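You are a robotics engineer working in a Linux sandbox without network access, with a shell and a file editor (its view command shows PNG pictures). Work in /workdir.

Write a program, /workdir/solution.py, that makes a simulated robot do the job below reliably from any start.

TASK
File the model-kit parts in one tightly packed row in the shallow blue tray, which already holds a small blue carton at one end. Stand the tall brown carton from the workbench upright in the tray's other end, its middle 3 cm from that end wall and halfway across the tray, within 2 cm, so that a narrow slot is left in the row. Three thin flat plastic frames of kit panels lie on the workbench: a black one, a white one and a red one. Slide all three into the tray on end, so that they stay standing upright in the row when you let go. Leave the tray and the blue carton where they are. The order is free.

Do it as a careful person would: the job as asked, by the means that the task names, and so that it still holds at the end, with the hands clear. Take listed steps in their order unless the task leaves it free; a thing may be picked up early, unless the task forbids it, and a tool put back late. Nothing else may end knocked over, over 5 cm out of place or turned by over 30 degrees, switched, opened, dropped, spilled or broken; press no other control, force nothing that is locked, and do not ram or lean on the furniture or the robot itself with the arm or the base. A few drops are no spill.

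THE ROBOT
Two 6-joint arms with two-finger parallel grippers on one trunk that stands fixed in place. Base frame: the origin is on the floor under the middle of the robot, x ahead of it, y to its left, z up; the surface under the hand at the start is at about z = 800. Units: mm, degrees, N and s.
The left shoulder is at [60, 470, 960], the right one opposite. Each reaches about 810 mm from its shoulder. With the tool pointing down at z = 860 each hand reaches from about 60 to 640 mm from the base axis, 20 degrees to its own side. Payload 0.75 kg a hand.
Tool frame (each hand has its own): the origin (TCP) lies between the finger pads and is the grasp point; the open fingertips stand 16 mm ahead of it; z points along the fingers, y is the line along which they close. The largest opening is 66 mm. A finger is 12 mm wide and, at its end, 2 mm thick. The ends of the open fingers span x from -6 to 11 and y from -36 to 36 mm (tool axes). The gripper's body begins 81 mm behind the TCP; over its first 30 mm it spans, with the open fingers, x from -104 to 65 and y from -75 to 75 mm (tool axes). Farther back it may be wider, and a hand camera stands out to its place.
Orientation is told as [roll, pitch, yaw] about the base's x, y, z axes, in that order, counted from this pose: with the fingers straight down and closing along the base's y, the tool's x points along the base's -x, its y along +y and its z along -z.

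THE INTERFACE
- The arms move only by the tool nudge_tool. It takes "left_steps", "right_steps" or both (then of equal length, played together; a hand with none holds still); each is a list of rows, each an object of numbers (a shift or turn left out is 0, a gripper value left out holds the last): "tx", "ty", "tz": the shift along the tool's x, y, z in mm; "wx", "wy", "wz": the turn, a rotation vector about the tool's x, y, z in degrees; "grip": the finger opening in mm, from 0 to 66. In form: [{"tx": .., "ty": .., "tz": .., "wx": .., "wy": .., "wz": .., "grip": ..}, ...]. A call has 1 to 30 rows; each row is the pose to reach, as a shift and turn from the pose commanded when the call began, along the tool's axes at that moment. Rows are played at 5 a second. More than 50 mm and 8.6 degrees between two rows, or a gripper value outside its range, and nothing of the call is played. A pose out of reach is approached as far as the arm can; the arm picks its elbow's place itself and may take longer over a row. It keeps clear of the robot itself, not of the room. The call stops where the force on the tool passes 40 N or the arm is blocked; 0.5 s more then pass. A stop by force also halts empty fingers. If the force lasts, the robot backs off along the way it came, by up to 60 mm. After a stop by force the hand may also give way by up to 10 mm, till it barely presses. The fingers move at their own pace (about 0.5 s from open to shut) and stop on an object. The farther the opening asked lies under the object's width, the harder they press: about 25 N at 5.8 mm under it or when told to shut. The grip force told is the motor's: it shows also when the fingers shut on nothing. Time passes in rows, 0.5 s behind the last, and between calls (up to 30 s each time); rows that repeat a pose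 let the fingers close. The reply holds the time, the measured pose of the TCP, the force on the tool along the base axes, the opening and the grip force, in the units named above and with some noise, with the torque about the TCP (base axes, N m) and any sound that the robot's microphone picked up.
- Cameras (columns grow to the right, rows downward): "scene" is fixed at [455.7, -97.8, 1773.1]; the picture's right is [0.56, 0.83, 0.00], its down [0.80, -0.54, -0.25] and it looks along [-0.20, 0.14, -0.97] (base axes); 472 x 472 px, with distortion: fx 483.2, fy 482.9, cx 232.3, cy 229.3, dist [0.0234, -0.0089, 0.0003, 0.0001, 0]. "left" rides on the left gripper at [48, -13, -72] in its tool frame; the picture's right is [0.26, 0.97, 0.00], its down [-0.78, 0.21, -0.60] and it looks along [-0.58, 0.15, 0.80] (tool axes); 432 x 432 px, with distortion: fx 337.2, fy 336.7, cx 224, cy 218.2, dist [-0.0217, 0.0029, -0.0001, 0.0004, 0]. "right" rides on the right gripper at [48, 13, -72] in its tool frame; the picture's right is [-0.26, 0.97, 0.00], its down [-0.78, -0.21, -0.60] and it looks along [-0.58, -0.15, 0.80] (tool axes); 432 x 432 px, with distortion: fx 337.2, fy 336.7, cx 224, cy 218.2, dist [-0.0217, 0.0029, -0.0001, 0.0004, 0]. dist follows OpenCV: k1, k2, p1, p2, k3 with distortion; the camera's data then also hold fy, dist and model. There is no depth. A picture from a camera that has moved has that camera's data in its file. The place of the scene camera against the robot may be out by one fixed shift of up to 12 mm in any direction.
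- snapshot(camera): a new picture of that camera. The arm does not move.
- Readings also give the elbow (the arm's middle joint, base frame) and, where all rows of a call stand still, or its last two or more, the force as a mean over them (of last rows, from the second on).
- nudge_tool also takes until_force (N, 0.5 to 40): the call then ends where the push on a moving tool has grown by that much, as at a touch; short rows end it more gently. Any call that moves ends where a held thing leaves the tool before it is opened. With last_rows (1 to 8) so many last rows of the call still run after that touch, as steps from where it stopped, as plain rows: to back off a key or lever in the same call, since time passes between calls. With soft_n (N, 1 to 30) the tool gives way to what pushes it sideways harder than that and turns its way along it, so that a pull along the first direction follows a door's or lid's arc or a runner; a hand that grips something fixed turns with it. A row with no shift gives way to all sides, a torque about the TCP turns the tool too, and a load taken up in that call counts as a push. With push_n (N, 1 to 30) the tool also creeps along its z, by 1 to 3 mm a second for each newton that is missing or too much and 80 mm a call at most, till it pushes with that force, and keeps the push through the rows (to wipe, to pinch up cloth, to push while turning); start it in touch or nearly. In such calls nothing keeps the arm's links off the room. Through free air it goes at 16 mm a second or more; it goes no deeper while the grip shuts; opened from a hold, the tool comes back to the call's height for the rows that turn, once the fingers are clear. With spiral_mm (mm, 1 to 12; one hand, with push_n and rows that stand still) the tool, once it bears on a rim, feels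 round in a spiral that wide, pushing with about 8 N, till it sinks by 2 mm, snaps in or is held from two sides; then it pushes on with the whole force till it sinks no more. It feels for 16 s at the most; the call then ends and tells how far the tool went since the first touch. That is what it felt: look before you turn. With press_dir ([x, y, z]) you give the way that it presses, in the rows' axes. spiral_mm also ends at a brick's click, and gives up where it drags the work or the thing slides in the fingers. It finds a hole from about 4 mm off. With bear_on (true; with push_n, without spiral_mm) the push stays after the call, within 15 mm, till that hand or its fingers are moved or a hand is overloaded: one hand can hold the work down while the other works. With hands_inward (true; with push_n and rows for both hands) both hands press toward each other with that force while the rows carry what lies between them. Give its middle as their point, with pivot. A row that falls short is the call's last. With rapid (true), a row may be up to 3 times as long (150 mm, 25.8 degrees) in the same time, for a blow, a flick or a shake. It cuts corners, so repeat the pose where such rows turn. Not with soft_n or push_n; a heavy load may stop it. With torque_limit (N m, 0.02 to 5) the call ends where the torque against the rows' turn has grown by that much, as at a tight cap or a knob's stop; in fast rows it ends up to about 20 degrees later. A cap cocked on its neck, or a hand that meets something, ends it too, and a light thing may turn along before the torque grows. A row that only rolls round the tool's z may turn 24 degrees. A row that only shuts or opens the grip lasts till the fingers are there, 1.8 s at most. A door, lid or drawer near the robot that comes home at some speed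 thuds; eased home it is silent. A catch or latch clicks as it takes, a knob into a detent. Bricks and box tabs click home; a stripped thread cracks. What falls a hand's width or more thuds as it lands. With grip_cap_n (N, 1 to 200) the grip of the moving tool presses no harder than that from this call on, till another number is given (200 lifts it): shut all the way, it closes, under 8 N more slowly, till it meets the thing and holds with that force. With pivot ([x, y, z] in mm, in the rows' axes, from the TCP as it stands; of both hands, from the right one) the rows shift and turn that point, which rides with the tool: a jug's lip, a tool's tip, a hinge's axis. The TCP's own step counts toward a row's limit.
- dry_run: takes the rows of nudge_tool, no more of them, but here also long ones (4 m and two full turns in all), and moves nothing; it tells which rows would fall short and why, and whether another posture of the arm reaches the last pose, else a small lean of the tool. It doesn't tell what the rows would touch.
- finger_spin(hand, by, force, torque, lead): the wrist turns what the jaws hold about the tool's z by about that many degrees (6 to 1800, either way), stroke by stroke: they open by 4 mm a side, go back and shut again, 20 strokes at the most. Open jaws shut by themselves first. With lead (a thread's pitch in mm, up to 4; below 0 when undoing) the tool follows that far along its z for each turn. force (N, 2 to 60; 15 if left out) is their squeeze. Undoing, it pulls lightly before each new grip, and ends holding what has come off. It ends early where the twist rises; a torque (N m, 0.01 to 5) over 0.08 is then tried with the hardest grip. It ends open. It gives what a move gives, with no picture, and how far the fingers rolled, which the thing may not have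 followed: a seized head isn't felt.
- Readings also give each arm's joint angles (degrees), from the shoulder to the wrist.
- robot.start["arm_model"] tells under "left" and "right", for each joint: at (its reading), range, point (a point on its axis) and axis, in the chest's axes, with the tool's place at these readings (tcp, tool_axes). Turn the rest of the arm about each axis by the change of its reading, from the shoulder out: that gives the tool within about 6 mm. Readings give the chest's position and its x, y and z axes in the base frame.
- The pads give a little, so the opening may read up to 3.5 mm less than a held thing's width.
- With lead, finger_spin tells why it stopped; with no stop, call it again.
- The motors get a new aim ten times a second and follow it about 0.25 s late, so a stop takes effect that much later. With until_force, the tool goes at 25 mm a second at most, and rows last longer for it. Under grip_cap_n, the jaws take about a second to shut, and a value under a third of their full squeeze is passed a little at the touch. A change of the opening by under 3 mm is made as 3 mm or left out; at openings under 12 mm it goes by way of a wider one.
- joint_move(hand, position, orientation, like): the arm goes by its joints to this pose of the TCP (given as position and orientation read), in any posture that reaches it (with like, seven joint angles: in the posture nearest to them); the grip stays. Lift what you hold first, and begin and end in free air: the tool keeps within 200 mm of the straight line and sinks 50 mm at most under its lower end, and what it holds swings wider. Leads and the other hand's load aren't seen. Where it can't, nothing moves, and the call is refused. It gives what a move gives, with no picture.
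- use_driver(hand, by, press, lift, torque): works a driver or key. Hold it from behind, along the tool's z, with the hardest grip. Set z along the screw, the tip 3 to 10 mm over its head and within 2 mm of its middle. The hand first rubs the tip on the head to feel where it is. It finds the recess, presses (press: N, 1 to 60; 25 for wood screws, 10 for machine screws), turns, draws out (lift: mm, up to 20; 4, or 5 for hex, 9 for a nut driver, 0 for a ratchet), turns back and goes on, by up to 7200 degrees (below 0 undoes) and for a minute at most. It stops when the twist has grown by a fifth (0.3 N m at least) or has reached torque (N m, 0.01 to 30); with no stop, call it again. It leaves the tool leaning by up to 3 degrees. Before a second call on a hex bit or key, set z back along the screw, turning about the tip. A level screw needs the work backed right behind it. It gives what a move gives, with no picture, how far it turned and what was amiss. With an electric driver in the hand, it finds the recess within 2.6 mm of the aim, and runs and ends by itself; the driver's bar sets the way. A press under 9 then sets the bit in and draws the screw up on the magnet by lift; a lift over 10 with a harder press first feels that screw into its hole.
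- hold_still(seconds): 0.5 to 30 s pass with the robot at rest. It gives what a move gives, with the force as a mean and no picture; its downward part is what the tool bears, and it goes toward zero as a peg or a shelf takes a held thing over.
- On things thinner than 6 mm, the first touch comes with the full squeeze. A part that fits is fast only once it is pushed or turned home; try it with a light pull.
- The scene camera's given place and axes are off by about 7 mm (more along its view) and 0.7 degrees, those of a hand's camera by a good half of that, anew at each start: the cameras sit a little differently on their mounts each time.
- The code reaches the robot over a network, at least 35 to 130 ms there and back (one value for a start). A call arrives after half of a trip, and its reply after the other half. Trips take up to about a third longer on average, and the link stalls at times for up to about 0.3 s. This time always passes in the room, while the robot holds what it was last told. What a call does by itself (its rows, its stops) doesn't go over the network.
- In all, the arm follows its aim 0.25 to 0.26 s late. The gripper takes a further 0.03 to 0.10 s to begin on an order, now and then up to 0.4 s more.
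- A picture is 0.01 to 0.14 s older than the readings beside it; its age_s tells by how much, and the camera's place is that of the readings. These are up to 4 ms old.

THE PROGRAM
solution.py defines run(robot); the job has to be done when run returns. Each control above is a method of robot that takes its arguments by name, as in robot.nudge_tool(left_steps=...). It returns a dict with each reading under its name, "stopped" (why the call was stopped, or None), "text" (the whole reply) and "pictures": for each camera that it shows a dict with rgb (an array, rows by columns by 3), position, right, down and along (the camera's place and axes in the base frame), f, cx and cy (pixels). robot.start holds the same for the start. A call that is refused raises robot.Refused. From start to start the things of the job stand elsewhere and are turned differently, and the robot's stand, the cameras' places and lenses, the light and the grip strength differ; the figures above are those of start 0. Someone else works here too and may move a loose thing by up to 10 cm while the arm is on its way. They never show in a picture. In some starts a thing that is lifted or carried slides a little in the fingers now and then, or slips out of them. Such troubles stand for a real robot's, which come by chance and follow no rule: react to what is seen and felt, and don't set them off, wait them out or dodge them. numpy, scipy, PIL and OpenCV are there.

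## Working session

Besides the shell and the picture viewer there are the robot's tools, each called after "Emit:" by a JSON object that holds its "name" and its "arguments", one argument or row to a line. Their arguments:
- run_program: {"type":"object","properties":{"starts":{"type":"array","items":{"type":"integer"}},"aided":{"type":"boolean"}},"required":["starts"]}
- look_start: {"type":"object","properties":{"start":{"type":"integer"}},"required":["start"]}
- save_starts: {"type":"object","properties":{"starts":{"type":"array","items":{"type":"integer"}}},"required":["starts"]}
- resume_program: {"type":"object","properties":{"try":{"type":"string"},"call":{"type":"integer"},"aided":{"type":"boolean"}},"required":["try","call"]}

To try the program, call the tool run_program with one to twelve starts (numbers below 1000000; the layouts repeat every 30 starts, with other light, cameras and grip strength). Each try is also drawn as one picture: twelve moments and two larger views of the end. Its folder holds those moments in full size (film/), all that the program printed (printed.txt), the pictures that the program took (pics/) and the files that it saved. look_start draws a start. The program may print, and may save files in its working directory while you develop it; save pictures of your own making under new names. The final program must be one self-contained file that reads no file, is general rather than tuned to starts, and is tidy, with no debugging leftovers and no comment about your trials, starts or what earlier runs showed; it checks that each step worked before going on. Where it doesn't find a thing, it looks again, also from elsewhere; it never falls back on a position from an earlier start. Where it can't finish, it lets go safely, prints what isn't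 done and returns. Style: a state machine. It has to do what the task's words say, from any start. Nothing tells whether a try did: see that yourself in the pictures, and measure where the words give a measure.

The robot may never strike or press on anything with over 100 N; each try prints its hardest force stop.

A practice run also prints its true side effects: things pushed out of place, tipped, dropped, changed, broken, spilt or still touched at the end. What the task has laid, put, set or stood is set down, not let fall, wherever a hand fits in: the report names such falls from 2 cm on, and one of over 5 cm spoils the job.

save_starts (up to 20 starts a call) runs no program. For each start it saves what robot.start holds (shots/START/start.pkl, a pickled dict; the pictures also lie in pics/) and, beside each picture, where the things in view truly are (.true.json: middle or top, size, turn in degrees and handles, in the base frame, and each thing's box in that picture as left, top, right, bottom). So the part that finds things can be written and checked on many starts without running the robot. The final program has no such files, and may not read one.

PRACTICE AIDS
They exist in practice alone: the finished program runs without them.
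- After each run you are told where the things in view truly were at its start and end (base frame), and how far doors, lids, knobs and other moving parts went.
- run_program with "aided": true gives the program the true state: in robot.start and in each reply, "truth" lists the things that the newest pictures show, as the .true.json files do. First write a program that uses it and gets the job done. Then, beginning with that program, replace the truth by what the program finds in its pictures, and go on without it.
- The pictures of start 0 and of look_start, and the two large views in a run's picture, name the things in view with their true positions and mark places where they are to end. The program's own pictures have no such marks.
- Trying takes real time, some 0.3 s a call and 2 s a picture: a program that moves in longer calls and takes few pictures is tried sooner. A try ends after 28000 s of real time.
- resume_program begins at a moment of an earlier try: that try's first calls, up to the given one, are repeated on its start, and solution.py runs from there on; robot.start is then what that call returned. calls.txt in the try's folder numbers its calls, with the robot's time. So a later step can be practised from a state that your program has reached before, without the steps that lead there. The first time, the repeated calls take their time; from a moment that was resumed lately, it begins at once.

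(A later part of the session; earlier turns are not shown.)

```bash
cd /workdir && sed -n 1,300p src/e_job.py
```

```text
# ---------------------------------------------------------------- the job

MOST_TROUBLES = 12
MOST_PICKS = 22
MOST_CATCHES = 5
FRAME_PITCH = 3.0
GRIP_WIDTH = {"brown": 50.0, **dict.fromkeys(FRAMES, 55.0)}
GRIP_FORCE = {"brown": 15, **dict.fromkeys(FRAMES, 10)}
COLOUR = {**{name: name for name in SHAPES}, "tray": "blue"}
REST_HEIGHT = {"tray": BENCH, "brown": BENCH, **dict.fromkeys(FRAMES, BENCH + THICKNESS / 2)}
RIM = {"tray": 25, "brown": 90, **dict.fromkeys(FRAMES, 1)}
BLUE_HEIGHT = 74.0
SIGHTING_SPREAD = (2, 2, 1.5, 0.4, 0.4, 0.7)


def levelled(view, T, height):
    """The pose slid along the line of sight to its known height, and set level."""
    eye = view.T[:3, 3]
    return shift(*eye + (T[:3, 3] - eye) * (height - eye[2]) / (T[2, 3] - eye[2])) @ turn(z=yaw_of(T))


def lean_of(T):
    return np.degrees(np.arccos(np.clip(T[2, 2], -1, 1)))


def blue_end_first(view, tray):
    """The tray's pose, turned so that the blue carton is where the picture shows its lit top."""
    top = [(x, y - 30, BLUE_HEIGHT) for x in (-12, 0, 12) for y in (-15, 0, 15)]
    lit = view.channels[..., 0] * view.colours["blue"]
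    return max(both_ways(tray), key=lambda T: view.at(lit, view.project(apply(T, top))).mean())


def blue_edge(view, tray):
    """How far along the row the blue carton's top is seen to reach, and how far that edge is turned."""
    x, y = np.meshgrid(np.arange(-18, 18.1), np.arange(-12, 8, 0.1), indexing="ij")
    pixel = np.float32(view.project(apply(tray, np.dstack([x, y, 0 * x + BLUE_HEIGHT]))))
    blue = cv2.blur(cv2.remap(view.channels[..., 2], pixel, None, cv2.INTER_LINEAR), (1, 5))
    on_top = np.cumprod(blue > 0.35 * blue[:, :30].mean(1, keepdims=True), 1)
    slope, reach = np.polyfit(x[:, 0], y[0, 0] + 0.1 * on_top.sum(1), 1)
    return reach, np.degrees(slope)


class Job:
    """The state machine: each state is a method that returns the next state, or raises Trouble."""

    def __init__(self, robot):
        self.robot = robot
        self.arms = [Arm(robot, hand) for hand in HANDS]
        self.filer = self.helper = None
        self.where = {}         # poses of the things seen, in the base frame
        self.row = {}           # poses of the things that stand in the tray, in the tray's frame
        self.doubted = {name: [] for name in SHAPES}        # places where a close look did not show the thing
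        self.scene, self.scene_error = None, np.zeros(3)
        self.step, self.hold, self.handled = None, None, set()
        self.catches, self.drag = 0, []
        self.state, self.troubles, self.picks = State.SURVEY, Counter(), Counter()

    def run(self):
        while self.state is not State.FINISH:
            try:
                note('STATE', self.state.name)
                self.state = getattr(self, self.state.name.lower())()
            except (Trouble, self.robot.Refused) as trouble:
                print(f"{self.state.name}: {trouble}")
                self.troubles[self.state] += 1
                self.state = State.RECOVER if sum(self.troubles.values()) < MOST_TROUBLES + 3 else State.FINISH
        self.finish()

    # ---- states

    def survey(self):
        """Park the arms and find the things in the scene camera's picture."""
        self.step = None
        for arm in self.arms:
            self.park(arm)
        view = self.scene = View(self.robot.snapshot(camera="scene")["pictures"]["scene"])
        view.T = shift(*-self.scene_error) @ view.T
        before, self.where = self.where, {}
        if self.filer:
            fit = view.locate(TRAY, "blue", before["tray"], (5, 5, 2), 0.7, solids(before, "tray"))
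            if fit.merit < 0.6:
                fit = self.find(view, "tray", 0.7) or fit
            seen = levelled(view, fit.T, BENCH)
            self.set_tray(seen if fit.good and apart(seen, before["tray"])[0] > 6 else before["tray"])
        self.find_missing(view, 0.7)
        return self.after_looking()

    def search(self):
        """Look over the bench with the hand cameras for what the scene camera does not show."""
        for arm in self.arms:
            for x, y in ((280, 360), (280, 120), (480, 100), (480, 330)):
                missing = [name for name in SHAPES if name not in self.where]
                if missing:
                    spot = {missing[-1]: lying(x, np.sign(arm.shoulder[1]) * y, 0)}
                    self.travel(arm, viewpoint(arm, missing[-1], {**self.where, **spot}, 340))
                    self.find_missing(arm.look(), 0.7 if self.filer else 2.5)
            self.park(arm)
        if "tray" not in self.where or self.filer and not self.next_step():
            raise Trouble("found nothing more that can be picked up")
        return self.after_looking()

    def after_looking(self):
        if "tray" not in self.where:
            return State.SEARCH
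        return State.PLAN if self.filer else State.INSPECT

    def inspect(self):
        """Look at the tray from close by with each hand. The one on the blue carton's side will file the frames."""
        for arm in self.arms:
            self.travel(arm, viewpoint(arm, "tray", self.where, 240 + 20 * (self.troubles[State.INSPECT] % 4)))
            view = arm.look()
            fit, reverse = (view.locate(TRAY, "blue", T, 14, 3, solids(self.where, "tray"))
                            for T in both_ways(self.where["tray"]))
            if reverse.merit > fit.merit + 0.15:
                fit, self.where["tray"] = reverse, self.where["tray"] @ turn(z=180)
            if not fit.good or fit.merit < 0.9:
                self.doubted["tray"].append(self.where["tray"])
                raise Trouble(f"the {arm.hand} camera does not show the tray where it seemed to be")
            arm.correct(self.where["tray"] @ inv(fit.T) @ arm.tool)
            note(rotvec(arm.lean), arm.offset)
            arm.calibrate(SIGHTING_SPREAD)
            self.park(arm)
        self.scene_error = np.mean([arm.errors[9:] for arm in self.arms], 0) * (1.3, 1.3, 0)
        for arm in self.arms:
            arm.shift_sightings(-self.scene_error)
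        self.filer, self.helper = sorted(self.arms, key=lambda arm: arm.shoulder @ self.where["tray"][:3, 1])
        self.where = {name: shift(*-self.scene_error) @ T for name, T in self.where.items()}
        note(self.where["tray"][:2, 3])
        return State.SURVEY

    def plan(self):
        """Choose the next pick and place."""
        if len(self.row) > len(FRAMES) or sum(self.picks.values()) >= MOST_PICKS:
            return State.FINISH
        step = self.step = self.next_step()
        if step: note('step', step.name, step.arm.hand, step.then.name, step.rating, round(np.degrees(np.arcsin(step.grasp[0, 2]))), None if np.ndim(step.target) != 2 else six(step.target)[[0, 1, 5]].astype(int))
        return State.APPROACH if step else State.SEARCH

    def approach(self):
        """Bring the open fingers just over the thing, under the hand camera's guidance."""
        step, arm, name = self.step, self.step.arm, self.step.name
        self.picks[name, step.then] += 1
        if step.then is State.STAND_CARTON:
            self.watch_tray()
        self.travel(arm, viewpoint(arm, name, self.where, 180, step.source @ step.grasp))
        self.doubted[name].append(self.where[name])
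        self.sight(arm, arm.look(), name, 6, 1.5, edges=0.7 if name == "brown" else 0)
        self.doubted[name].clear()
        arm.calibrate(SIGHTING_SPREAD)
        self.travel(arm, step.source @ shift(z=45 if name == "brown" else 28) @ step.grasp)
        hover = step.source @ shift(z=26 if name == "brown" else 9)
        for leeway in (1, 1, 1.2, 1.5, 2, 2):
            self.sight(arm, arm.look(), name, 4, 1)
            miss = difference(np.eye(4), inv(hover) @ arm.tool @ inv(step.grasp))
            note('miss', miss)
            if np.all(np.abs(miss) < np.multiply(leeway, (2.5, 1.5, 4, 0.8, 2, 1.5))):
                return State.RIGHT_CARTON if step.then is State.RIGHT_CARTON else State.GRASP
            arm.settle(hover, inv(step.grasp), (1.5, 1.0, 3.0))
        raise Trouble(f"the {arm.hand} hand does not come to rest over the {name} one")

    def grasp(self):
        """Grip the thing and lift it."""
        step, arm, name = self.step, self.step.arm, self.step.name
        if name == "brown":
            arm.line(step.source @ step.grasp)
        else:
            self.touch_bench()
        arm.grip(0, GRIP_FORCE[name])
        self.hold = inv(arm.tool) @ step.source
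        for upward in (0.55, 0.8, 1.0):
            if arm.gap > GRIP_WIDTH[name] + 1:      # the fingertips drag on the bench
                arm.relax(upward)
                arm.grip(0, GRIP_FORCE[name])
        self.check_grip()
        del self.where[name]
        self.handled.add(name)
        arm.line(shift(z=35 if name == "brown" else 25) @ arm.tool)
        self.check_hold()
        return step.then

    def lay_down(self):
        """Carry the thing to its spot on the bench and set it down."""
        arm, target = self.step.arm, self.step.target
        self.travel(arm, shift(z=28) @ target @ inv(self.hold))
        self.check_grip()
        if self.step.name == "brown":
            arm.settle(shift(z=28) @ target, self.hold, (1.5, 1.5, 4))
        else:
            arm.line(shift(z=8) @ target @ inv(self.hold))
        arm.touch_down((arm.tool @ self.hold - target)[2, 3] + 15)
        note('down', six(inv(target) @ arm.tool @ self.hold), arm.force)
        self.let_go(OPEN)
        arm.line(shift(z=40) @ arm.tool)
        return State.SURVEY

    def right_carton(self):
        """Stroke the fallen carton with the shut fingers; the next survey shows what came of it."""
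        arm = self.step.arm
        arm.grip(0, 10)
        arm.line(self.step.target[0], mm=4)
        arm.line(*self.step.target[1:], mm=25)
        arm.line(shift(z=80) @ arm.tool)
        arm.grip(OPEN)
        return State.SURVEY

    def stand_carton(self):
        """Lower the carton into the tray's free end, against the end wall, while the other hand watches."""
        arm = self.step.arm
        home = inv(self.where["tray"]) @ self.step.target

        def place(y, z):
            return self.where["tray"] @ shift(0, y, z) @ home
        self.travel(arm, place(-2.5, 38) @ inv(self.hold))
        for z in (33, 28):
            self.watch_carton(arm.tool @ self.hold)
            arm.settle(place(-5.5, z), self.hold, (1.2, 1.5, 3))
        self.watch_carton(arm.tool @ self.hold)
        if not arm.sink((arm.tool @ self.hold - place(0, 13))[2, 3]):
            raise Trouble("the brown carton is held up on the tray's rim")
        self.watch_carton(arm.tool @ self.hold)
        for attempt in range(3):
            if attempt:
                arm.line(place(-3, 11) @ inv(self.hold), mm=3)
            arm.line(place(1.5, 7) @ inv(self.hold), place(3.5, -3) @ inv(self.hold), mm=2)
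            if self.watch_carton(arm.tool @ self.hold)[1, 3] > home[1, 3] - 1:
                break
        arm.touch_down(10)
        return State.RELEASE_CARTON

    def release_carton(self):
        """Let go of the carton and see that it stands where it should."""
        arm = self.step.arm
        self.let_go(60)
        arm.line(shift(z=45) @ arm.tool)
        arm.grip(OPEN)
        self.where["brown"] = self.where["tray"] @ CARTON_PLACE
        self.park(arm)
        carton = self.watch_carton(self.where["brown"])
        if lean_of(carton) > 3 or carton[1, 3] < CARTON_PLACE[1, 3] - 2.5:
            raise Trouble("the brown carton does not stand against the tray's end wall")
        self.row["brown"] = carton
        return State.SURVEY

    def offer_frame(self):
        """Hang the frame upright over the blue carton."""
        self.travel(self.step.arm, self.tool_for(-16, 118))
        self.watch_foot(4)
        self.step.arm.line(self.tool_for(-12, 84))
        self.watch_foot(1.5)
        self.step.arm.settle(self.in_slot(-6, 82.5), self.hold @ FOOT, (3, 3, 2))
        self.catches, self.drag = 0, []
        return State.AIM_FRAME

    def aim_frame(self):
        """Sweep the frame over the slot, which pushes leaning frames upright."""
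        arm, width = self.step.arm, self.slot_width()
        entry, overshoot = 0.4 * width + 0.8, 0.5
        for _ in range(7):
            aim = entry - overshoot
            arm.settle(self.in_slot(aim, 82.5), self.hold @ FOOT, (1.5, 1, 2))
            if not arm.sink(max(self.foot()[2] - 78.5, 2), self.drag):
                note('CATCH', self.foot())
                arm.line(shift(z=3) @ arm.tool, self.tool_for(-6, 83), mm=4)
                self.watch_foot(1.5)
                continue
            edge_seen = self.watch_foot(1.5, by_edge=True)
            x, y, _ = self.foot()
            if edge_seen and abs(x) < 2.5 and 1.3 + 0.16 * width < y < width - 1.6:
                return State.SLIDE_FRAME
            overshoot = (overshoot + y - aim) / 2 if edge_seen else overshoot - 1.5
        raise Trouble(f"the {self.step.name} frame does not come to rest over the slot")

    def slide_frame(self):
        """Slide the frame down near the blue carton, clear of the other frames' bars."""
        arm, width, last = self.step.arm, self.slot_width(), len(self.row) == len(FRAMES)
        free = arm.sink(self.foot()[2] - 71, self.drag)
        while self.catches <= MOST_CATCHES:
            low_enough = 6 + 0.3 * self.catches if last else 13
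            if not free and self.foot()[2] > low_enough:
                self.catches += 1
                note('CATCH', self.foot())
                arm.line(shift(z=4) @ arm.tool, mm=2)
            self.watch_foot(1, by_edge=True)
            _, y, z = self.foot()
            if z > BLUE_HEIGHT - (1 if y > 0 else 12):
                self.catches += free
                return State.AIM_FRAME
            if z < low_enough:
                return State.RELEASE_FRAME if last else State.CLOSE_ROW
            path = max(0.25 * width + 1.4 - 0.4 * self.catches, 1.8)
            if not free or y > width - 2:
                arm.settle(self.in_slot(path, min(z, 70)), self.hold @ FOOT, (1.5, 0.8, 3))
            free = arm.lower(self.tool_for(path, 66.5 if z > 69.5 else max(z - 22, 3.5 if last else 9)), self.drag)
        raise Trouble(f"the {self.step.name} frame is held up on its way down")

    def close_row(self):
        """Move the frame up to the row and set it down, so that the slot stays open for the next one."""
        self.step.arm.line(self.tool_for(self.slot_width() - 1.8, 5.5, lean=1.5), mm=2)
        self.step.arm.sink(max(self.foot()[2] - 4, 0), self.drag)
        return State.RELEASE_FRAME
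```

```bash
cd /workdir && sed -n 301,560p src/e_job.py; cat src/x_log.py
```

```text
    def release_frame(self):
        """Let go of the frame, draw the fingers back, and see that it stands in the slot."""
        arm, name, tray = self.step.arm, self.step.name, self.where["tray"]
        x, y, _ = self.foot()
        self.let_go(59)
        arm.line(shift(*-8 * tray[:3, 1]) @ shift(z=3) @ arm.tool, mm=4)
        arm.grip(OPEN)
        arm.line(shift(*-22 * tray[:3, 1]) @ shift(z=34) @ arm.tool)
        view = arm.look()
        self.sight(arm, view, "tray", 2, 0.3)
        fit = max(view.locate(FRAME, name, self.in_slot(y, 4) @ shift(x) @ turn(x=lean) @ inv(FOOT), 1.5, 1,
                              [(TRAY, tray), (BROWN, self.where["brown"])]) for lean in (0, 3, 6))
        foot = inv(tray) @ fit.T @ FOOT
        note('filed', six(foot))
        if fit.edges < 0.55 or foot[2, 3] > 9 or lean_of(foot) > 12:
            raise Trouble(f"the {name} frame does not stand in the slot")
        self.row[name] = inv(tray) @ fit.T
        self.set_tray(tray)
        return State.SURVEY

    def recover(self):
        """Take what is still held back to where it came from, or else get the empty hand clear."""
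        if self.hold is not None and self.gripping():
            arm = self.step.arm
            held = arm.tool @ self.hold
            lowest = apply(held, SHAPES[self.step.name].edges[:, 0])[:, 2].min()
            arm.line(shift(z=max(BENCH + (110 if lean_of(held) > 45 else 40) - lowest, 5)) @ arm.tool, mm=5)
            self.step.target = self.step.source
            return State.LAY_DOWN
        if self.hold is not None and self.step.then is State.OFFER_FRAME and norm(self.foot()[:2]) < 12:
            return State.RELEASE_FRAME      # it may have slid home by itself
        if self.step:
            self.step.arm.relax()
            self.let_go(OPEN)
            with suppress(Trouble):
                self.step.arm.line(shift(z=40) @ self.step.arm.tool)
        hopeless = sum(self.troubles.values()) >= MOST_TROUBLES or self.troubles[State.SEARCH] > 1
        return State.FINISH if hopeless else State.SURVEY

    def finish(self):
        """Leave the hands empty and clear, and tell what is left undone."""
        if self.hold is not None:
            with suppress(Trouble, self.robot.Refused):
                self.step.arm.touch_down(self.step.arm.tool[2, 3] - BENCH)
            self.let_go(OPEN)
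        for arm in self.arms:
            with suppress(Trouble, self.robot.Refused):
                self.park(arm)
        undone = [name for name in ("brown", *FRAMES) if name not in self.row]
        print("Not done. Missing from the row: " + ", ".join(undone) if undone else "The row is complete.")

    # ---- looking

    def set_tray(self, tray):
        self.where.update(tray=tray, **{name: tray @ T for name, T in self.row.items()})

    def find(self, view, name, degrees):
        fit = view.find(SHAPES[name], COLOUR[name], REST_HEIGHT[name], RIM[name], degrees, solids(self.where),
                        self.doubted[name])
        return view.locate(TRAY, "blue", blue_end_first(view, fit.T), 2, degrees) if fit and name == "tray" else fit

    def find_missing(self, view, degrees):
        for name in (*FRAMES, "tray", "brown"):
            if name in self.where:
                continue
            fit = self.find(view, name, degrees)
            if name == "brown" and name in self.handled and self.find_upset_carton(view, degrees, fit):
                continue
            if fit:
                view.ignore(apply(fit.T, SHAPES[name].edges[:, 0]), 7 if name == "tray" else 1)
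                in_tray = name == "brown" and "tray" in self.where and apart(fit.T, self.where["tray"])[0] < 50
                self.where[name] = levelled(view, fit.T, REST_HEIGHT[name] + in_tray * CARTON_PLACE[2, 3])
                note(name, six(self.where[name])[[0, 1, 5]].astype(int), fit.edges, float(fit.colour))

    def find_upset_carton(self, view, degrees, standing):
        """Whether the carton has dropped on the tray's rim, and now leans inward or has toppled outward."""
        tray, others = self.where["tray"], solids(self.where)
        options = [(view.locate(BROWN, "brown", tray @ CARTON_LEANING, 3, degrees, others), tray @ CARTON_LEANING)]
        if fallen := view.find(FALLEN_BROWN, "brown", BENCH, 50, degrees, others, []):
            poses = (T @ ON_ITS_SIDE for T in both_ways(levelled(view, fallen.T, BENCH)))
            options.append((fallen, min(poses, key=lambda T: apart(T, tray)[0])))

        def support(fit):
            return fit.merit - 0.2 * sum(abs(lean_of(fit.T) - lean_of(T)) < 10 for T in self.doubted["brown"])
        fit, T = max(options, key=lambda option: support(option[0]))
        note('upset', [round(float(o[0].merit), 2) for o in options], standing and float(standing.merit))
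        if fit.good and (not standing or support(fit) > support(standing)):
            self.where["brown"] = T
        return "brown" in self.where

    def sight(self, arm, view, name, mm, degrees, edges=0):
        """Find a resting thing in the hand camera's view, and correct the arm's pose by it."""
        others = solids(self.where, name)
        if self.hold is not None:
            others.append((SOLIDS[self.step.name], self.step.arm.tool @ self.hold))
        fit = view.locate(SHAPES[name], COLOUR[name], self.where[name], mm, degrees, others)
        distance, angle = apart(fit.T, self.where[name])
        if not fit.good or fit.edges < edges or distance > 6 + 3 * mm or angle > 6:
            raise Trouble(f"the {arm.hand} camera does not show the {name} one where it was")
        arm.correct(self.where[name] @ inv(fit.T) @ arm.tool)
        view.T = arm.tool @ arm.mount
        note(*((rotvec(arm.lean),) if np.max(mm) in (3, 5) else ()), arm.offset)
        return fit

    def watch_tray(self):
        """Point the filing hand's camera at the tray, from a place where nothing behind it muddles its rim."""
        arm, tray = self.filer, self.where["tray"]
        for back in (120, 95, 140, 110):
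            self.travel(arm, tray @ shift(0, -back, 255) @ turn(z=-90) @ tilted(-62) @ shift(*-arm.mount[:3, 3]))
            if self.sight(arm, arm.look(), "tray", 8, 1.5).edges > 0.88:
                break
        arm.calibrate(SIGHTING_SPREAD)

    def watch_carton(self, guess):
        """The carton's pose in the tray's frame, as the watching hand's camera shows it."""
        view = self.filer.look()
        tray = view.locate(TRAY, "blue", self.where["tray"], (1.5, 1.5, 0.02), (0.02, 0.02, 1), [(BROWN, guess)])
        fit = view.locate(BROWN, "brown", guess, (4, 4, 0.2 if self.hold is None else 1.5), (0.15, 2, 2),
                          [(TRAY, tray.T)])
        if not tray.good or fit.merit < 0.65:
            raise Trouble("the brown carton is not to be seen over the tray")
        self.set_tray(levelled(view, tray.T, BENCH))
        note('carton', six(inv(tray.T) @ fit.T), tray.T[:2, 3])
        if self.hold is not None:
            self.step.arm.correct(fit.T @ inv(self.hold))
        return inv(tray.T) @ fit.T

    def slot_width(self):
        empty = min(self.row["brown"][1, 3], CARTON_PLACE[1, 3]) - 25
        return max(empty - FRAME_PITCH * (len(self.row) - 1), 5.2)

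    def in_slot(self, y, z):
        """A pose for a frame's foot, y from the blue carton and in line with the last thing in the row."""
        x = np.clip([*self.row.values()][-1][0, 3], -4, 4)
        return self.where["tray"] @ shift(x, y, z) @ turn(z=wrap(yaw_of(self.row["brown"]), 180) / 2)

    def tool_for(self, y, z, lean=0.0):
        return self.in_slot(y, z) @ turn(x=lean) @ inv(self.hold @ FOOT)

    def foot(self):
        """Where the held frame's foot is: across the row, along it from the blue carton, and above the bench."""
        return (inv(self.in_slot(0, 0)) @ self.step.arm.tool @ self.hold @ FOOT)[:3, 3]

    def watch_foot(self, mm, by_edge=False):
        """Measure the foot against the tray, or finely against the blue carton's edge (False if it hides that)."""
        arm, tray = self.step.arm, self.where["tray"]
        view = self.check_hold()
        self.sight(arm, view, "tray", mm, (0.03, 0.1, 0.5))
        if by_edge:
            edge, turned = blue_edge(view, tray)
            eye, sole = apply(inv(tray), view.T[:3, 3]), self.foot() - (0, THICKNESS / 2, 0)
            covered = sole[1] + max(sole[2] - BLUE_HEIGHT, 0) * (sole[1] - eye[1]) / (eye[2] - sole[2])
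            note('edge', edge, turned, covered)
            if edge > covered - 0.8 or abs(edge) > 5:
                note('foot?', self.foot())
                return False
            arm.correct(shift(*-edge * tray[:3, 1]) @ arm.tool)
        note('foot', six(inv(self.in_slot(0, 0)) @ self.step.arm.tool @ self.hold @ FOOT))
        return True

    def gripping(self):
        return abs(self.step.arm.gap + 1 - GRIP_WIDTH[self.step.name]) < 3

    def check_grip(self):
        if not self.gripping():
            raise Trouble(f"the {self.step.name} one is not between the fingers")

    def check_hold(self):
        """Make sure the thing is still held, and see how a frame now sits in the fingers."""
        arm, name = self.step.arm, self.step.name
        self.check_grip()
        if name == "brown":
            return None
        view = arm.look()
        fit = view.locate(FRAME, name, arm.tool @ self.hold, 2, 2, [(TRAY, self.where["tray"])])
        note('hold', six(self.step.grasp @ inv(arm.tool) @ fit.T))
        if fit.edges < 0.55 or apart(arm.tool, fit.T @ self.step.grasp)[1] > 12:
            raise Trouble(f"the {name} frame sits badly in the fingers")
        self.hold = inv(arm.tool) @ fit.T
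        return view

    # ---- planning

    def next_step(self):
        loose = [name for name in FRAMES if name in self.where and name not in self.row]
        if "brown" not in self.where:
            return None
        if lean_of(self.where["brown"]) > 45:
            return best(righting_steps(self.arms, self.where))
        if lean_of(self.where["brown"]) > 10:
            return best(straightening_steps(self.arms, self.where))
        if "brown" not in self.row:
            return best(self.clearing_step(name) for name in loose) or best(carton_steps(self.helper, self.where))
        step = best(step for name in loose for step in filing_steps(self.filer, self.where, name))
        return step if step and step.rating > 0.45 else best([step, *(self.relay(name) for name in loose)])

    def relay(self, name):
        def is_bare(points):
            wood = self.scene.at(self.scene.colours["bench"], self.scene.project(points)) > 0.3
            return np.mean(wood | (FRAME_SLAB.distance(apply(inv(self.where[name]), points)) < 8)) > 0.93
        step = relay_step(self.arms, self.filer, self.where, name, is_bare)
        return step and replace(step, rating=step.rating * 0.7 ** self.picks[name, State.LAY_DOWN])

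    def clearing_step(self, name):
        """Moving a frame away first, if the brown carton in the tray would hem it in."""
        later = {**self.where, "brown": self.where["tray"] @ CARTON_PLACE}
        then = best([*lifting_steps(self.arms, later, name), *filing_steps(self.filer, later, name)])
        if then and then.rating > 0.5:
            return None
        now = self.relay(name)
        return now if best([then, now]) is now else None

    # ---- moving

    def go(self, arm, joints):
        if np.abs(joints - arm.joints).max() < 1:
            return
        points = GRIPPER
        if self.hold is not None and arm is self.step.arm:
            points = np.vstack([points, apply(self.hold, SOLIDS[self.step.name].edges[:, 0])])
        arm.follow(route(arm, joints, [*obstacles(self.where), (BENCH_TOP, np.eye(4))], points))

    def travel(self, arm, T):
        arm.correct()
        self.go(arm, arm.solve(T))

    def park(self, arm):
        arm.correct()
        self.go(arm, arm.rest)

    def touch_bench(self):
        """Lower the open fingertips onto the bench beside the frame."""
        step, arm = self.step, self.step.arm
        for press, allowed in ((1.5, 1.0), (3.0, 1.5), (5.0, 2.0)):
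            arm.line(step.source @ shift(z=-press) @ step.grasp, mm=5)
            self.sight(arm, arm.look(), step.name, 2, 1)
            height = (inv(step.source) @ arm.tool - step.grasp)[2, 3]
            note('touch', six(inv(step.source) @ arm.tool @ inv(step.grasp)), height)
            if height < allowed:
                return
        raise Trouble(f"the fingers do not get down beside the {step.name} frame")

    def let_go(self, opening):
        self.step.arm.grip(opening)
        self.hold = None


def run(robot):
    Job(robot).run()

# ---- development logging (not part of the final program)
import pickle, traceback, builtins
LOG = []
class Logged:
    def __init__(s, robot):
        s.robot = robot; s.start = robot.start; s.Refused = robot.Refused; s.n = 0
        LOG.append(('call', 'start', {}, robot.start, 0))
    def __getattr__(s, n):
        f = getattr(s.robot, n)
        def g(**k):
            r = f(**k); s.n += 1
            rr = dict(r)
            if 'truth' in rr: rr['truth'] = [t for t in rr['truth'] if any(w in t['name'] for w in ('ballast', 'sprue', 'diodes', 'parts tray'))]
            LOG.append(('call', n, k, rr, s.n)); return r
        return g
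JOB = []
_jinit = Job.__init__
def _jinit2(s, robot):
    JOB.append(s)
    if 'RESUME' not in globals(): return _jinit(s, robot)
    import zlib, base64
    d = pickle.loads(zlib.decompress(base64.b85decode(RESUME[1])))
    s.robot = robot; s.arms = [Arm.__new__(Arm) for _ in HANDS]
    for a, v in zip(s.arms, d.pop('arms')): a.__dict__.update(v, robot=robot)
    get = lambda h: h and s.arms[HANDS.index(h)]
    s.__dict__.update(d); s.filer, s.helper = get(d['filer']), get(d['helper'])
    if s.scene: s.scene = View(*s.scene)
    if s.step: s.step = Step(**{**s.step, 'arm': get(s.step['arm']), 'then': State[s.step['then']]})
    s.state = State[RESUME[0]]; s.handled = {'brown'}
Job.__init__ = _jinit2
def _dump(s):
    d = dict(s.__dict__); d.pop('robot'); d.pop('state'); d['troubles'] = Counter(); d['picks'] = Counter()
    d['arms'] = [{k: v for k, v in a.__dict__.items() if k != 'robot'} for a in s.arms]
    d.update(filer=s.filer and s.filer.hand, helper=s.helper and s.helper.hand, scene=None,
             step=s.step and {**s.step.__dict__, 'arm': s.step.arm.hand, 'then': s.step.then.name})
    d = pickle.loads(pickle.dumps(d)); d['scene'] = s.scene and (s.scene.rec['picture'], s.scene.T)
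    return d
def note(*a):
    if a and isinstance(a[0], str) and a[0] == 'STATE': LOG.append(('state', a[1], JOB[0].robot.n, _dump(JOB[0])))
    with np.printoptions(precision=1, suppress=True, linewidth=200):
        LOG.append(('note', ' '.join(('%.2f' % x) if isinstance(x, float) else str(x) for x in a)))
def six(T): return np.r_[T[:3, 3], rotvec(T)]
def _name(shape): return [k for k, v in globals().items() if v is shape][:1] or [[(m, 2 * h) for m, h in zip(shape.middle, shape.half)]]
_init, _locate, _mask = View.__init__, View.locate, View.mask_fingers
def _init2(s, picture, camera=None):
    _init(s, picture, camera); s.rec = dict(picture=picture, T=s.T, mask=None)
def _mask2(s, tool, gap):
    _mask(s, tool, gap); s.rec['mask'] = (inv(s.T) @ tool, gap)
def _locate2(s, shape, colour, guess, mm, degrees, others=(), **k):
    f = _locate(s, shape, colour, guess, mm, degrees, others, **k)
    LOG.append(('fit', s.rec, s.T, _name(shape)[0], colour, guess, mm, degrees, [(_name(a)[0], T) for a, T in others], f.T, f.edges, f.colour, f.spread))
    return f
View.__init__, View.locate, View.mask_fingers = _init2, _locate2, _mask2
def print(*a): note(*a); builtins.print(*a)
_run = run
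def run(robot):
    try: _run(Logged(robot))
    except Exception: print(traceback.format_exc()[-700:])
    finally: pickle.dump(LOG, open('log.pkl', 'wb'))
```

Emit:
{"name": "run_program", "arguments": {
  "starts": [84,85,86,87,88,89,90,91,92,93,94,95],
  "aided": true
}}

```text
start 84: the program ran to its end; ended at 753 s after 518 calls; force stops 0; side effects: none; picture: runs/033_start84/film.png
truly, at the start (base frame, mm): box of model ballast middle [295.0, 248.0, 845.0], turned 0.0 degrees; parts tray top [400.0, 0.0, 804.0], turned -90.0 degrees; sprue of kit panels middle [307.0, -164.0, 801.0], turned -80.0 degrees; helping-hands stand middle [650.0, 86.0, 851.0], turned -92.0 degrees; sprue of kit panels middle [380.0, 111.0, 801.0], turned 90.0 degrees; sprue of kit panels middle [385.0, 289.0, 801.0], turned 93.0 degrees; box of model diodes middle [400.0, -30.0, 839.0], turned -90.0 degrees; parts tray middle [400.0, 0.0, 812.0], turned -90.0 degrees; small craft mat middle [554.0, -72.0, 803.0], turned -90.0 degrees; magnifier middle [569.0, 84.0, 856.0], turned to -0.2 degrees (shut -5.0, open 95.0); clip wing nut middle [647.0, 37.0, 895.0], turned to 0.0 degrees (shut -180.0, open 90.0); clip arm middle [664.0, 26.0, 921.0], turned to -0.0 degrees (shut -60.0, open 60.0); notched model roof middle [570.0, 350.0, 810.0], turned -84.0 degrees; blue strip lead middle [654.0, -38.0, 846.0]; yellow strip lead middle [665.0, -101.0, 881.0]; wired light strip middle [676.0, 18.0, 947.0], turned -97.0 degrees
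truly, at the end (base frame, mm): box of model ballast middle [401.0, 35.0, 849.0], turned 1.0 degrees; sprue of kit panels middle [401.0, 7.0, 849.0], turned -180.0 degrees; helping-hands stand middle [650.0, 86.0, 851.0], turned -92.0 degrees; sprue of kit panels middle [345.0, 122.0, 801.0], turned 121.0 degrees; sprue of kit panels middle [401.0, 4.0, 849.0], turned 1.0 degrees; parts tray middle [402.0, -1.0, 812.0], turned -90.0 degrees; box of model diodes middle [402.0, -33.0, 839.0], turned -89.0 degrees; magnifier middle [569.0, 84.0, 856.0], turned to -0.2 degrees (shut -5.0, open 95.0); small craft mat middle [554.0, -72.0, 803.0], turned -90.0 degrees; magnifier wing nut middle [626.0, 80.0, 886.0], turned to 0.0 degrees (shut -180.0, open 90.0); spare clamp pin middle [629.0, 169.0, 851.0], turned to -0.0 degrees (shut -50.0, open 50.0); spare-clamp wing nut middle [639.0, 169.0, 863.0], turned to -0.0 degrees (shut -180.0, open 90.0); stand cross bar middle [650.0, 97.0, 876.0], turned to -0.0 degrees (shut -60.0, open 60.0); clip wing nut middle [647.0, 37.0, 895.0], turned to 0.0 degrees (shut -180.0, open 90.0); notched model roof middle [570.0, 350.0, 810.0], turned -84.0 degrees; clip arm middle [664.0, 26.0, 921.0], turned to -0.0 degrees (shut -60.0, open 60.0)
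truly, parts that move: magnifier turns from -5 (shut) to 95 (open) degrees: -0.2 at the start, -0.2 to -0.2 on the way, -0.2 at the end; clip wing nut turns from -180 (shut) to 90 (open) degrees: 0 at the start, 0 to 0 on the way, 0 at the end; clip arm turns from -60 (shut) to 60 (open) degrees: -0 at the start, -0 to -0 on the way, -0 at the end; crocodile clip turns from 0 (shut) to 26 (open) degrees: -0.1 at the start, -0.1 to -0.1 on the way, -0.1 at the end; pliers handle turns from 0 (shut) to 50 (open) degrees: 34 at the start, 34 to 34 on the way, 34 at the end; spare clamp pin turns from -50 (shut) to 50 (open) degrees: -0 at the start, -0 to -0 on the way, -0 at the end; spare-clamp wing nut turns from -180 (shut) to 90 (open) degrees: -0 at the start, -0 to -0 on the way, -0 at the end; stand cross bar turns from -60 (shut) to 60 (open) degrees: -0 at the start, -0 to -0 on the way, -0 at the end
STAND_CARTON: the brown carton is not to be seen over the tray
LAY_DOWN: the brown one is not between the fingers
RECOVER: stopped in row 1 (left hand): the held thing left the tool
STAND_CARTON: the brown carton is held up on the tray's rim
GRASP: stopped in row 6 (left hand): the held thing left the tool
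STAND_CARTON: the brown carton is not to be seen over the tray
AIM_FRAME: the right camera does not show the tray one where it was
SURVEY: the right arm has no free way
SURVEY: the right arm has no free way
SURVEY: the right arm has no free way
SURVEY: the right arm has no free way
SURVEY: the right arm has no free way
Not done. Missing from the row: white

start 85: the program ran to its end; ended at 553 s after 384 calls; force stops 0; side effects: none; picture: runs/033_start85/film.png
truly, at the start (base frame, mm): box of model ballast middle [455.0, 171.0, 845.0], turned 0.0 degrees; parts tray top [400.0, 0.0, 804.0], turned -90.0 degrees; sprue of kit panels middle [309.0, -236.0, 801.0], turned -167.0 degrees; helping-hands stand middle [650.0, 86.0, 851.0], turned -91.0 degrees; sprue of kit panels middle [276.0, 278.0, 801.0], turned 2.0 degrees; sprue of kit panels middle [404.0, 293.0, 801.0], turned -61.0 degrees; box of model diodes middle [400.0, -30.0, 839.0], turned -90.0 degrees; parts tray middle [400.0, 0.0, 812.0], turned -90.0 degrees; magnifier middle [569.0, 85.0, 856.0], turned to -0.2 degrees (shut -5.0, open 95.0); small craft mat middle [554.0, -72.0, 803.0], turned -90.0 degrees; spare clamp pin middle [629.0, 169.0, 851.0], turned to -0.0 degrees (shut -50.0, open 50.0); spare-clamp wing nut middle [639.0, 169.0, 863.0], turned to -0.0 degrees (shut -180.0, open 90.0); notched model roof middle [570.0, 350.0, 810.0], turned -84.0 degrees; stand cross bar middle [650.0, 97.0, 876.0], turned to -0.0 degrees (shut -60.0, open 60.0); clip wing nut middle [647.0, 37.0, 895.0], turned to 0.0 degrees (shut -180.0, open 90.0); bar wing nut middle [663.0, 104.0, 879.0], turned to -0.0 degrees (shut -180.0, open 90.0)
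truly, at the end (base frame, mm): box of model ballast middle [403.0, 35.0, 849.0], turned 0.0 degrees; sprue of kit panels middle [403.0, 8.0, 849.0], turned -1.0 degrees; helping-hands stand middle [650.0, 86.0, 851.0], turned -91.0 degrees; sprue of kit panels middle [405.0, 5.0, 849.0], turned 179.0 degrees; sprue of kit panels middle [405.0, 1.0, 849.0], turned 180.0 degrees; model wall panel middle [410.0, -700.0, 801.0], turned -90.0 degrees; sponge middle [290.0, -780.0, 816.0]; model entrance steps middle [530.0, 510.0, 806.0], turned -86.0 degrees; wire spool middle [609.0, -679.0, 815.0], turned 60.0 degrees; model platform panel middle [410.0, -860.0, 801.0], turned -90.0 degrees; art brush middle [500.0, -820.0, 805.0], turned -92.0 degrees; green circuit board middle [625.0, 452.0, 801.0], turned -98.0 degrees; notched model roof middle [570.0, 350.0, 810.0], turned -84.0 degrees
truly, parts that move: magnifier turns from -5 (shut) to 95 (open) degrees: -0.2 at the start, -0.2 to -0.2 on the way, -0.2 at the end; spare clamp pin turns from -50 (shut) to 50 (open) degrees: -0 at the start, -0 to -0 on the way, -0 at the end; spare-clamp wing nut turns from -180 (shut) to 90 (open) degrees: -0 at the start, -0 to -0 on the way, -0 at the end; stand cross bar turns from -60 (shut) to 60 (open) degrees: -0 at the start, -0 to -0 on the way, -0 at the end; clip wing nut turns from -180 (shut) to 90 (open) degrees: 0 at the start, 0 to 0 on the way, 0 at the end; bar wing nut turns from -180 (shut) to 90 (open) degrees: -0 at the start, -0 to -0 on the way, -0 at the end; clip arm turns from -60 (shut) to 60 (open) degrees: -0 at the start, -0 to -0 on the way, -0 at the end; crocodile clip turns from 0 (shut) to 26 (open) degrees: -0.1 at the start, -0.1 to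 -0.1 on the way, -0.1 at the end
APPROACH: the left camera does not show the brown one where it was
The row is complete.

start 86: the program ran to its end; ended at 416 s after 295 calls; force stops 16, the hardest at 53 N; side effects: none; picture: runs/033_start86/film.png
truly, at the start (base frame, mm): box of model ballast middle [394.0, 188.0, 845.0], turned 0.0 degrees; parts tray top [400.0, -50.0, 804.0], turned -90.0 degrees; sprue of kit panels middle [263.0, -292.0, 801.0], turned -57.0 degrees; helping-hands stand middle [650.0, 36.0, 851.0], turned -91.0 degrees; sprue of kit panels middle [283.0, 174.0, 801.0], turned -34.0 degrees; sprue of kit panels middle [309.0, 271.0, 801.0], turned -77.0 degrees; box of model diodes middle [400.0, -80.0, 839.0], turned -90.0 degrees; parts tray middle [400.0, -50.0, 812.0], turned -90.0 degrees; notched model roof middle [570.0, 300.0, 810.0], turned -84.0 degrees; magnifier middle [569.0, 35.0, 856.0], turned to -0.2 degrees (shut -5.0, open 95.0); small craft mat middle [554.0, -122.0, 803.0], turned -90.0 degrees; model entrance steps middle [530.0, 460.0, 806.0], turned -86.0 degrees; clip wing nut middle [647.0, -13.0, 895.0], turned to 0.0 degrees (shut -180.0, open 90.0); clip arm middle [664.0, -24.0, 921.0], turned to -0.0 degrees (shut -60.0, open 60.0); wired light strip middle [676.0, -32.0, 947.0], turned -97.0 degrees; green circuit board middle [625.0, 402.0, 801.0], turned -98.0 degrees
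truly, at the end (base frame, mm): box of model ballast middle [404.0, -14.0, 849.0], turned -1.0 degrees; parts tray top [402.0, -51.0, 804.0], turned -91.0 degrees; sprue of kit panels middle [263.0, -294.0, 801.0], turned -58.0 degrees; helping-hands stand middle [650.0, 36.0, 851.0], turned -91.0 degrees; sprue of kit panels middle [403.0, -41.0, 849.0], turned 179.0 degrees; sprue of kit panels middle [309.0, 271.0, 801.0], turned -77.0 degrees; model wall panel middle [410.0, -750.0, 801.0], turned -90.0 degrees; model entrance steps middle [530.0, 460.0, 806.0], turned -86.0 degrees; sponge middle [290.0, -830.0, 816.0]; wire spool middle [609.0, -729.0, 815.0], turned 60.0 degrees; soldering iron middle [702.0, 485.0, 842.0], turned -90.0 degrees
truly, parts that move: magnifier turns from -5 (shut) to 95 (open) degrees: -0.2 at the start, -0.2 to -0.2 on the way, -0.2 at the end; clip wing nut turns from -180 (shut) to 90 (open) degrees: 0 at the start, 0 to 0 on the way, 0 at the end; clip arm turns from -60 (shut) to 60 (open) degrees: -0 at the start, -0 to -0 on the way, -0 at the end; crocodile clip turns from 0 (shut) to 26 (open) degrees: -0.1 at the start, -0.1 to -0.1 on the way, -0.1 at the end; stand cross bar turns from -60 (shut) to 60 (open) degrees: -0 at the start, -0 to -0 on the way, -0 at the end; pliers handle turns from 0 (shut) to 50 (open) degrees: 34 at the start, 34 to 34 on the way, 34 at the end; magnifier wing nut turns from -180 (shut) to 90 (open) degrees: 0 at the start, 0 to 0 on the way, 0 at the end; spare clamp pin turns from -50 (shut) to 50 (open) degrees: -0 at the start, -0 to -0 on the way, -0 at the end
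LAY_DOWN: stopped in row 2 (right hand): the force on the tool passed its limit at 52 N (the readings are from after the stop)
LAY_DOWN: stopped in row 2 (right hand): the force on the tool passed its limit at 46 N (the readings are from after the stop)
LAY_DOWN: stopped in row 2 (right hand): the force on the tool passed its limit at 47 N (the readings are from after the stop)
LAY_DOWN: stopped in row 2 (right hand): the force on the tool passed its limit at 50 N (the readings are from after the stop)
LAY_DOWN: stopped in row 2 (right hand): the force on the tool passed its limit at 49 N (the readings are from after the stop)
LAY_DOWN: stopped in row 2 (right hand): the force on the tool passed its limit at 49 N (the readings are from after the stop)
LAY_DOWN: stopped in row 2 (right hand): the force on the tool passed its limit at 49 N (the readings are from after the stop)
LAY_DOWN: stopped in row 2 (right hand): the force on the tool passed its limit at 50 N (the readings are from after the stop)
LAY_DOWN: stopped in row 2 (right hand): the force on the tool passed its limit at 49 N (the readings are from after the stop)
LAY_DOWN: stopped in row 2 (right hand): the force on the tool passed its limit at 53 N (the readings are from after the stop)
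LAY_DOWN: stopped in row 2 (right hand): the force on the tool passed its limit at 44 N (the readings are from after the stop)
LAY_DOWN: stopped in row 2 (right hand): the force on the tool passed its limit at 48 N (the readings are from after the stop)
LAY_DOWN: stopped in row 2 (right hand): the force on the tool passed its limit at 49 N (the readings are from after the stop)
LAY_DOWN: stopped in row 2 (right hand): the force on the tool passed its limit at 43 N (the readings are from after the stop)
LAY_DOWN: stopped in row 2 (right hand): the force on the tool passed its limit at 40 N (the readings are from after the stop)
Not done. Missing from the row: red, black

start 87: the program ran to its end; ended at 529 s after 377 calls; force stops 0; side effects: none; picture: runs/033_start87/film.png
truly, at the start (base frame, mm): box of model ballast middle [441.0, 140.0, 845.0], turned 0.0 degrees; sprue of kit panels middle [373.0, -191.0, 801.0], turned -96.0 degrees; helping-hands stand middle [700.0, 86.0, 851.0], turned -91.0 degrees; sprue of kit panels middle [345.0, 251.0, 801.0], turned -162.0 degrees; sprue of kit panels middle [364.0, 351.0, 801.0], turned -170.0 degrees; box of model diodes middle [450.0, -30.0, 839.0], turned -90.0 degrees; parts tray middle [450.0, 0.0, 812.0], turned -90.0 degrees; notched model roof middle [620.0, 350.0, 810.0], turned -84.0 degrees; small craft mat middle [604.0, -72.0, 803.0], turned -90.0 degrees; magnifier middle [619.0, 85.0, 856.0], turned to -0.2 degrees (shut -5.0, open 95.0); spare clamp pin middle [679.0, 169.0, 851.0], turned to -0.0 degrees (shut -50.0, open 50.0); spare-clamp wing nut middle [689.0, 169.0, 863.0], turned to -0.0 degrees (shut -180.0, open 90.0); model entrance steps middle [580.0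, 510.0, 806.0], turned -86.0 degrees; stand cross bar middle [700.0, 97.0, 876.0], turned to -0.0 degrees (shut -60.0, open 60.0); green circuit board middle [675.0, 452.0, 801.0], turned -98.0 degrees; yellow strip lead middle [715.0, -101.0, 881.0]
truly, at the end (base frame, mm): box of model ballast middle [453.0, 36.0, 849.0], turned 0.0 degrees; sprue of kit panels middle [451.0, 9.0, 849.0], turned -180.0 degrees; helping-hands stand middle [700.0, 86.0, 851.0], turned -91.0 degrees; sprue of kit panels middle [450.0, 6.0, 849.0], turned 0.0 degrees; sprue of kit panels middle [452.0, -1.0, 849.0], turned 0.0 degrees; model wall panel middle [460.0, -700.0, 801.0], turned -90.0 degrees; sponge middle [340.0, -780.0, 816.0]; model entrance steps middle [580.0, 510.0, 806.0], turned -86.0 degrees; wire spool middle [580.0, 767.0, 815.0], turned 10.0 degrees; cotton rag middle [403.0, 878.0, 801.0], its own corners [[296.0, 975.0, 801.0], [304.0, 777.0, 801.0], [503.0, 785.0, 801.0], [495.0, 982.0, 801.0]], 100% lying open; model platform panel middle [460.0, -860.0, 801.0], turned -90.0 degrees
truly, parts that move: magnifier turns from -5 (shut) to 95 (open) degrees: -0.2 at the start, -0.2 to -0.2 on the way, -0.2 at the end; spare clamp pin turns from -50 (shut) to 50 (open) degrees: -0 at the start, -0 to -0 on the way, -0 at the end; spare-clamp wing nut turns from -180 (shut) to 90 (open) degrees: -0 at the start, -0 to -0 on the way, -0 at the end; stand cross bar turns from -60 (shut) to 60 (open) degrees: -0 at the start, -0 to -0 on the way, -0 at the end; pliers handle turns from 0 (shut) to 50 (open) degrees: 34 at the start, 34 to 34 on the way, 34 at the end; clip arm turns from -60 (shut) to 60 (open) degrees: -0 at the start, -0 to -0 on the way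, -0 at the end; magnifier wing nut turns from -180 (shut) to 90 (open) degrees: 0 at the start, 0 to 0 on the way, 0 at the end; clip wing nut turns from -180 (shut) to 90 (open) degrees: 0 at the start, 0 to 0 on the way, 0 at the end
The row is complete.

start 88: the program ran to its end; ended at 329 s after 221 calls; force stops 16, the hardest at 56 N; side effects: none; picture: runs/033_start88/film.png
truly, at the start (base frame, mm): box of model ballast middle [447.0, 163.0, 845.0], turned 0.0 degrees; parts tray top [400.0, -50.0, 804.0], turned -90.0 degrees; sprue of kit panels middle [302.0, -341.0, 801.0], turned 87.0 degrees; helping-hands stand middle [650.0, 36.0, 851.0], turned -92.0 degrees; sprue of kit panels middle [296.0, 215.0, 801.0], turned -158.0 degrees; sprue of kit panels middle [263.0, 357.0, 801.0], turned -87.0 degrees; box of model diodes middle [400.0, -80.0, 839.0], turned -90.0 degrees; parts tray middle [400.0, -50.0, 812.0], turned -90.0 degrees; small craft mat middle [554.0, -122.0, 803.0], turned -90.0 degrees; magnifier middle [569.0, 34.0, 856.0], turned to -0.2 degrees (shut -5.0, open 95.0); notched model roof middle [570.0, 300.0, 810.0], turned -84.0 degrees; clip wing nut middle [647.0, -13.0, 895.0], turned to 0.0 degrees (shut -180.0, open 90.0); spare clamp pin middle [629.0, 119.0, 851.0], turned to -0.0 degrees (shut -50.0, open 50.0); spare-clamp wing nut middle [639.0, 119.0, 863.0], turned to -0.0 degrees (shut -180.0, open 90.0); clip arm middle [664.0, -24.0, 921.0], turned to -0.0 degrees (shut -60.0, open 60.0); yellow strip lead middle [664.0, -151.0, 881.0]
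truly, at the end (base frame, mm): box of model ballast middle [402.0, -16.0, 849.0], turned 0.0 degrees; sprue of kit panels middle [303.0, -340.0, 801.0], turned 87.0 degrees; helping-hands stand middle [650.0, 36.0, 851.0], turned -92.0 degrees; sprue of kit panels middle [296.0, 215.0, 801.0], turned -158.0 degrees; sprue of kit panels middle [263.0, 357.0, 801.0], turned -87.0 degrees; model wall panel middle [410.0, -750.0, 801.0], turned -90.0 degrees; model entrance steps middle [530.0, 460.0, 806.0], turned -86.0 degrees; sponge middle [290.0, -830.0, 816.0]; wire spool middle [608.0, -729.0, 815.0], turned 60.0 degrees; soldering iron middle [702.0, 485.0, 842.0], turned -90.0 degrees
truly, parts that move: magnifier turns from -5 (shut) to 95 (open) degrees: -0.2 at the start, -0.2 to -0.2 on the way, -0.2 at the end; clip wing nut turns from -180 (shut) to 90 (open) degrees: 0 at the start, 0 to 0 on the way, 0 at the end; spare clamp pin turns from -50 (shut) to 50 (open) degrees: -0 at the start, -0 to -0 on the way, -0 at the end; spare-clamp wing nut turns from -180 (shut) to 90 (open) degrees: -0 at the start, -0 to -0 on the way, -0 at the end; clip arm turns from -60 (shut) to 60 (open) degrees: -0 at the start, -0 to -0 on the way, -0 at the end; crocodile clip turns from 0 (shut) to 26 (open) degrees: -0.1 at the start, -0.1 to -0.1 on the way, -0.1 at the end; stand cross bar turns from -60 (shut) to 60 (open) degrees: -0 at the start, -0 to -0 on the way, -0 at the end; pliers handle turns from 0 (shut) to 50 (open) degrees: 34 at the start, 34 to 34 on the way, 34 at the end
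LAY_DOWN: stopped in row 2 (right hand): the force on the tool passed its limit at 47 N (the readings are from after the stop)
LAY_DOWN: stopped in row 2 (right hand): the force on the tool passed its limit at 48 N (the readings are from after the stop)
LAY_DOWN: stopped in row 2 (right hand): the force on the tool passed its limit at 48 N (the readings are from after the stop)
LAY_DOWN: stopped in row 2 (right hand): the force on the tool passed its limit at 54 N (the readings are from after the stop)
LAY_DOWN: stopped in row 2 (right hand): the force on the tool passed its limit at 47 N (the readings are from after the stop)
LAY_DOWN: stopped in row 2 (right hand): the force on the tool passed its limit at 51 N (the readings are from after the stop)
LAY_DOWN: stopped in row 2 (right hand): the force on the tool passed its limit at 48 N (the readings are from after the stop)
LAY_DOWN: stopped in row 2 (right hand): the force on the tool passed its limit at 40 N (the readings are from after the stop)
LAY_DOWN: stopped in row 2 (right hand): the force on the tool passed its limit at 45 N (the readings are from after the stop)
LAY_DOWN: stopped in row 2 (right hand): the force on the tool passed its limit at 48 N (the readings are from after the stop)
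LAY_DOWN: stopped in row 2 (right hand): the force on the tool passed its limit at 40 N (the readings are from after the stop)
LAY_DOWN: stopped in row 2 (right hand): the force on the tool passed its limit at 56 N (the readings are from after the stop)
LAY_DOWN: stopped in row 2 (right hand): the force on the tool passed its limit at 51 N (the readings are from after the stop)
LAY_DOWN: stopped in row 2 (right hand): the force on the tool passed its limit at 48 N (the readings are from after the stop)
LAY_DOWN: stopped in row 2 (right hand): the force on the tool passed its limit at 43 N (the readings are from after the stop)
Not done. Missing from the row: white, red, black

start 89: the program ran to its end; ended at 619 s after 435 calls; force stops 0; side effects: none; picture: runs/033_start89/film.png
truly, at the start (base frame, mm): box of model ballast middle [363.0, 215.0, 845.0], turned 0.0 degrees; parts tray top [400.0, -50.0, 804.0], turned -90.0 degrees; sprue of kit panels middle [270.0, -93.0, 801.0], turned -27.0 degrees; helping-hands stand middle [650.0, 36.0, 851.0], turned -92.0 degrees; sprue of kit panels middle [254.0, 80.0, 801.0], turned -110.0 degrees; sprue of kit panels middle [291.0, 296.0, 801.0], turned 102.0 degrees; box of model diodes middle [400.0, -80.0, 839.0], turned -90.0 degrees; parts tray middle [400.0, -50.0, 812.0], turned -90.0 degrees; magnifier middle [569.0, 34.0, 856.0], turned to -0.2 degrees (shut -5.0, open 95.0); notched model roof middle [570.0, 300.0, 810.0], turned -84.0 degrees; small craft mat middle [554.0, -122.0, 803.0], turned -90.0 degrees; magnifier wing nut middle [625.0, 30.0, 886.0], turned to 0.0 degrees (shut -180.0, open 90.0); model entrance steps middle [530.0, 460.0, 806.0], turned -86.0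 degrees; spare clamp pin middle [629.0, 119.0, 851.0], turned to -0.0 degrees (shut -50.0, open 50.0); spare-clamp wing nut middle [639.0, 119.0, 863.0], turned to -0.0 degrees (shut -180.0, open 90.0); clip wing nut middle [647.0, -13.0, 895.0], turned to 0.0 degrees (shut -180.0, open 90.0)
truly, at the end (base frame, mm): box of model ballast middle [404.0, -13.0, 849.0], turned 0.0 degrees; sprue of kit panels middle [404.0, -40.0, 849.0], turned 180.0 degrees; helping-hands stand middle [650.0, 36.0, 851.0], turned -92.0 degrees; sprue of kit panels middle [404.0, -43.0, 849.0], turned 0.0 degrees; sprue of kit panels middle [402.0, -47.0, 849.0], turned 0.0 degrees; model wall panel middle [410.0, -750.0, 801.0], turned -90.0 degrees; model entrance steps middle [530.0, 460.0, 806.0], turned -86.0 degrees; sponge middle [290.0, -830.0, 816.0]; wire spool middle [608.0, -729.0, 815.0], turned 60.0 degrees
truly, parts that move: magnifier turns from -5 (shut) to 95 (open) degrees: -0.2 at the start, -0.2 to -0.2 on the way, -0.2 at the end; magnifier wing nut turns from -180 (shut) to 90 (open) degrees: 0 at the start, 0 to 0 on the way, 0 at the end; spare clamp pin turns from -50 (shut) to 50 (open) degrees: -0 at the start, -0 to -0 on the way, -0 at the end; spare-clamp wing nut turns from -180 (shut) to 90 (open) degrees: -0 at the start, -0 to -0 on the way, -0 at the end; clip wing nut turns from -180 (shut) to 90 (open) degrees: 0 at the start, 0 to 0 on the way, 0 at the end; clip arm turns from -60 (shut) to 60 (open) degrees: -0 at the start, -0 to -0 on the way, -0 at the end; stand cross bar turns from -60 (shut) to 60 (open) degrees: -0 at the start, -0 to -0 on the way, -0 at the end; pliers handle turns from 0 (shut) to 50 (open) degrees: 34 at the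 start, 34 to 34 on the way, 34 at the end
APPROACH: the left camera does not show the brown one where it was
The row is complete.

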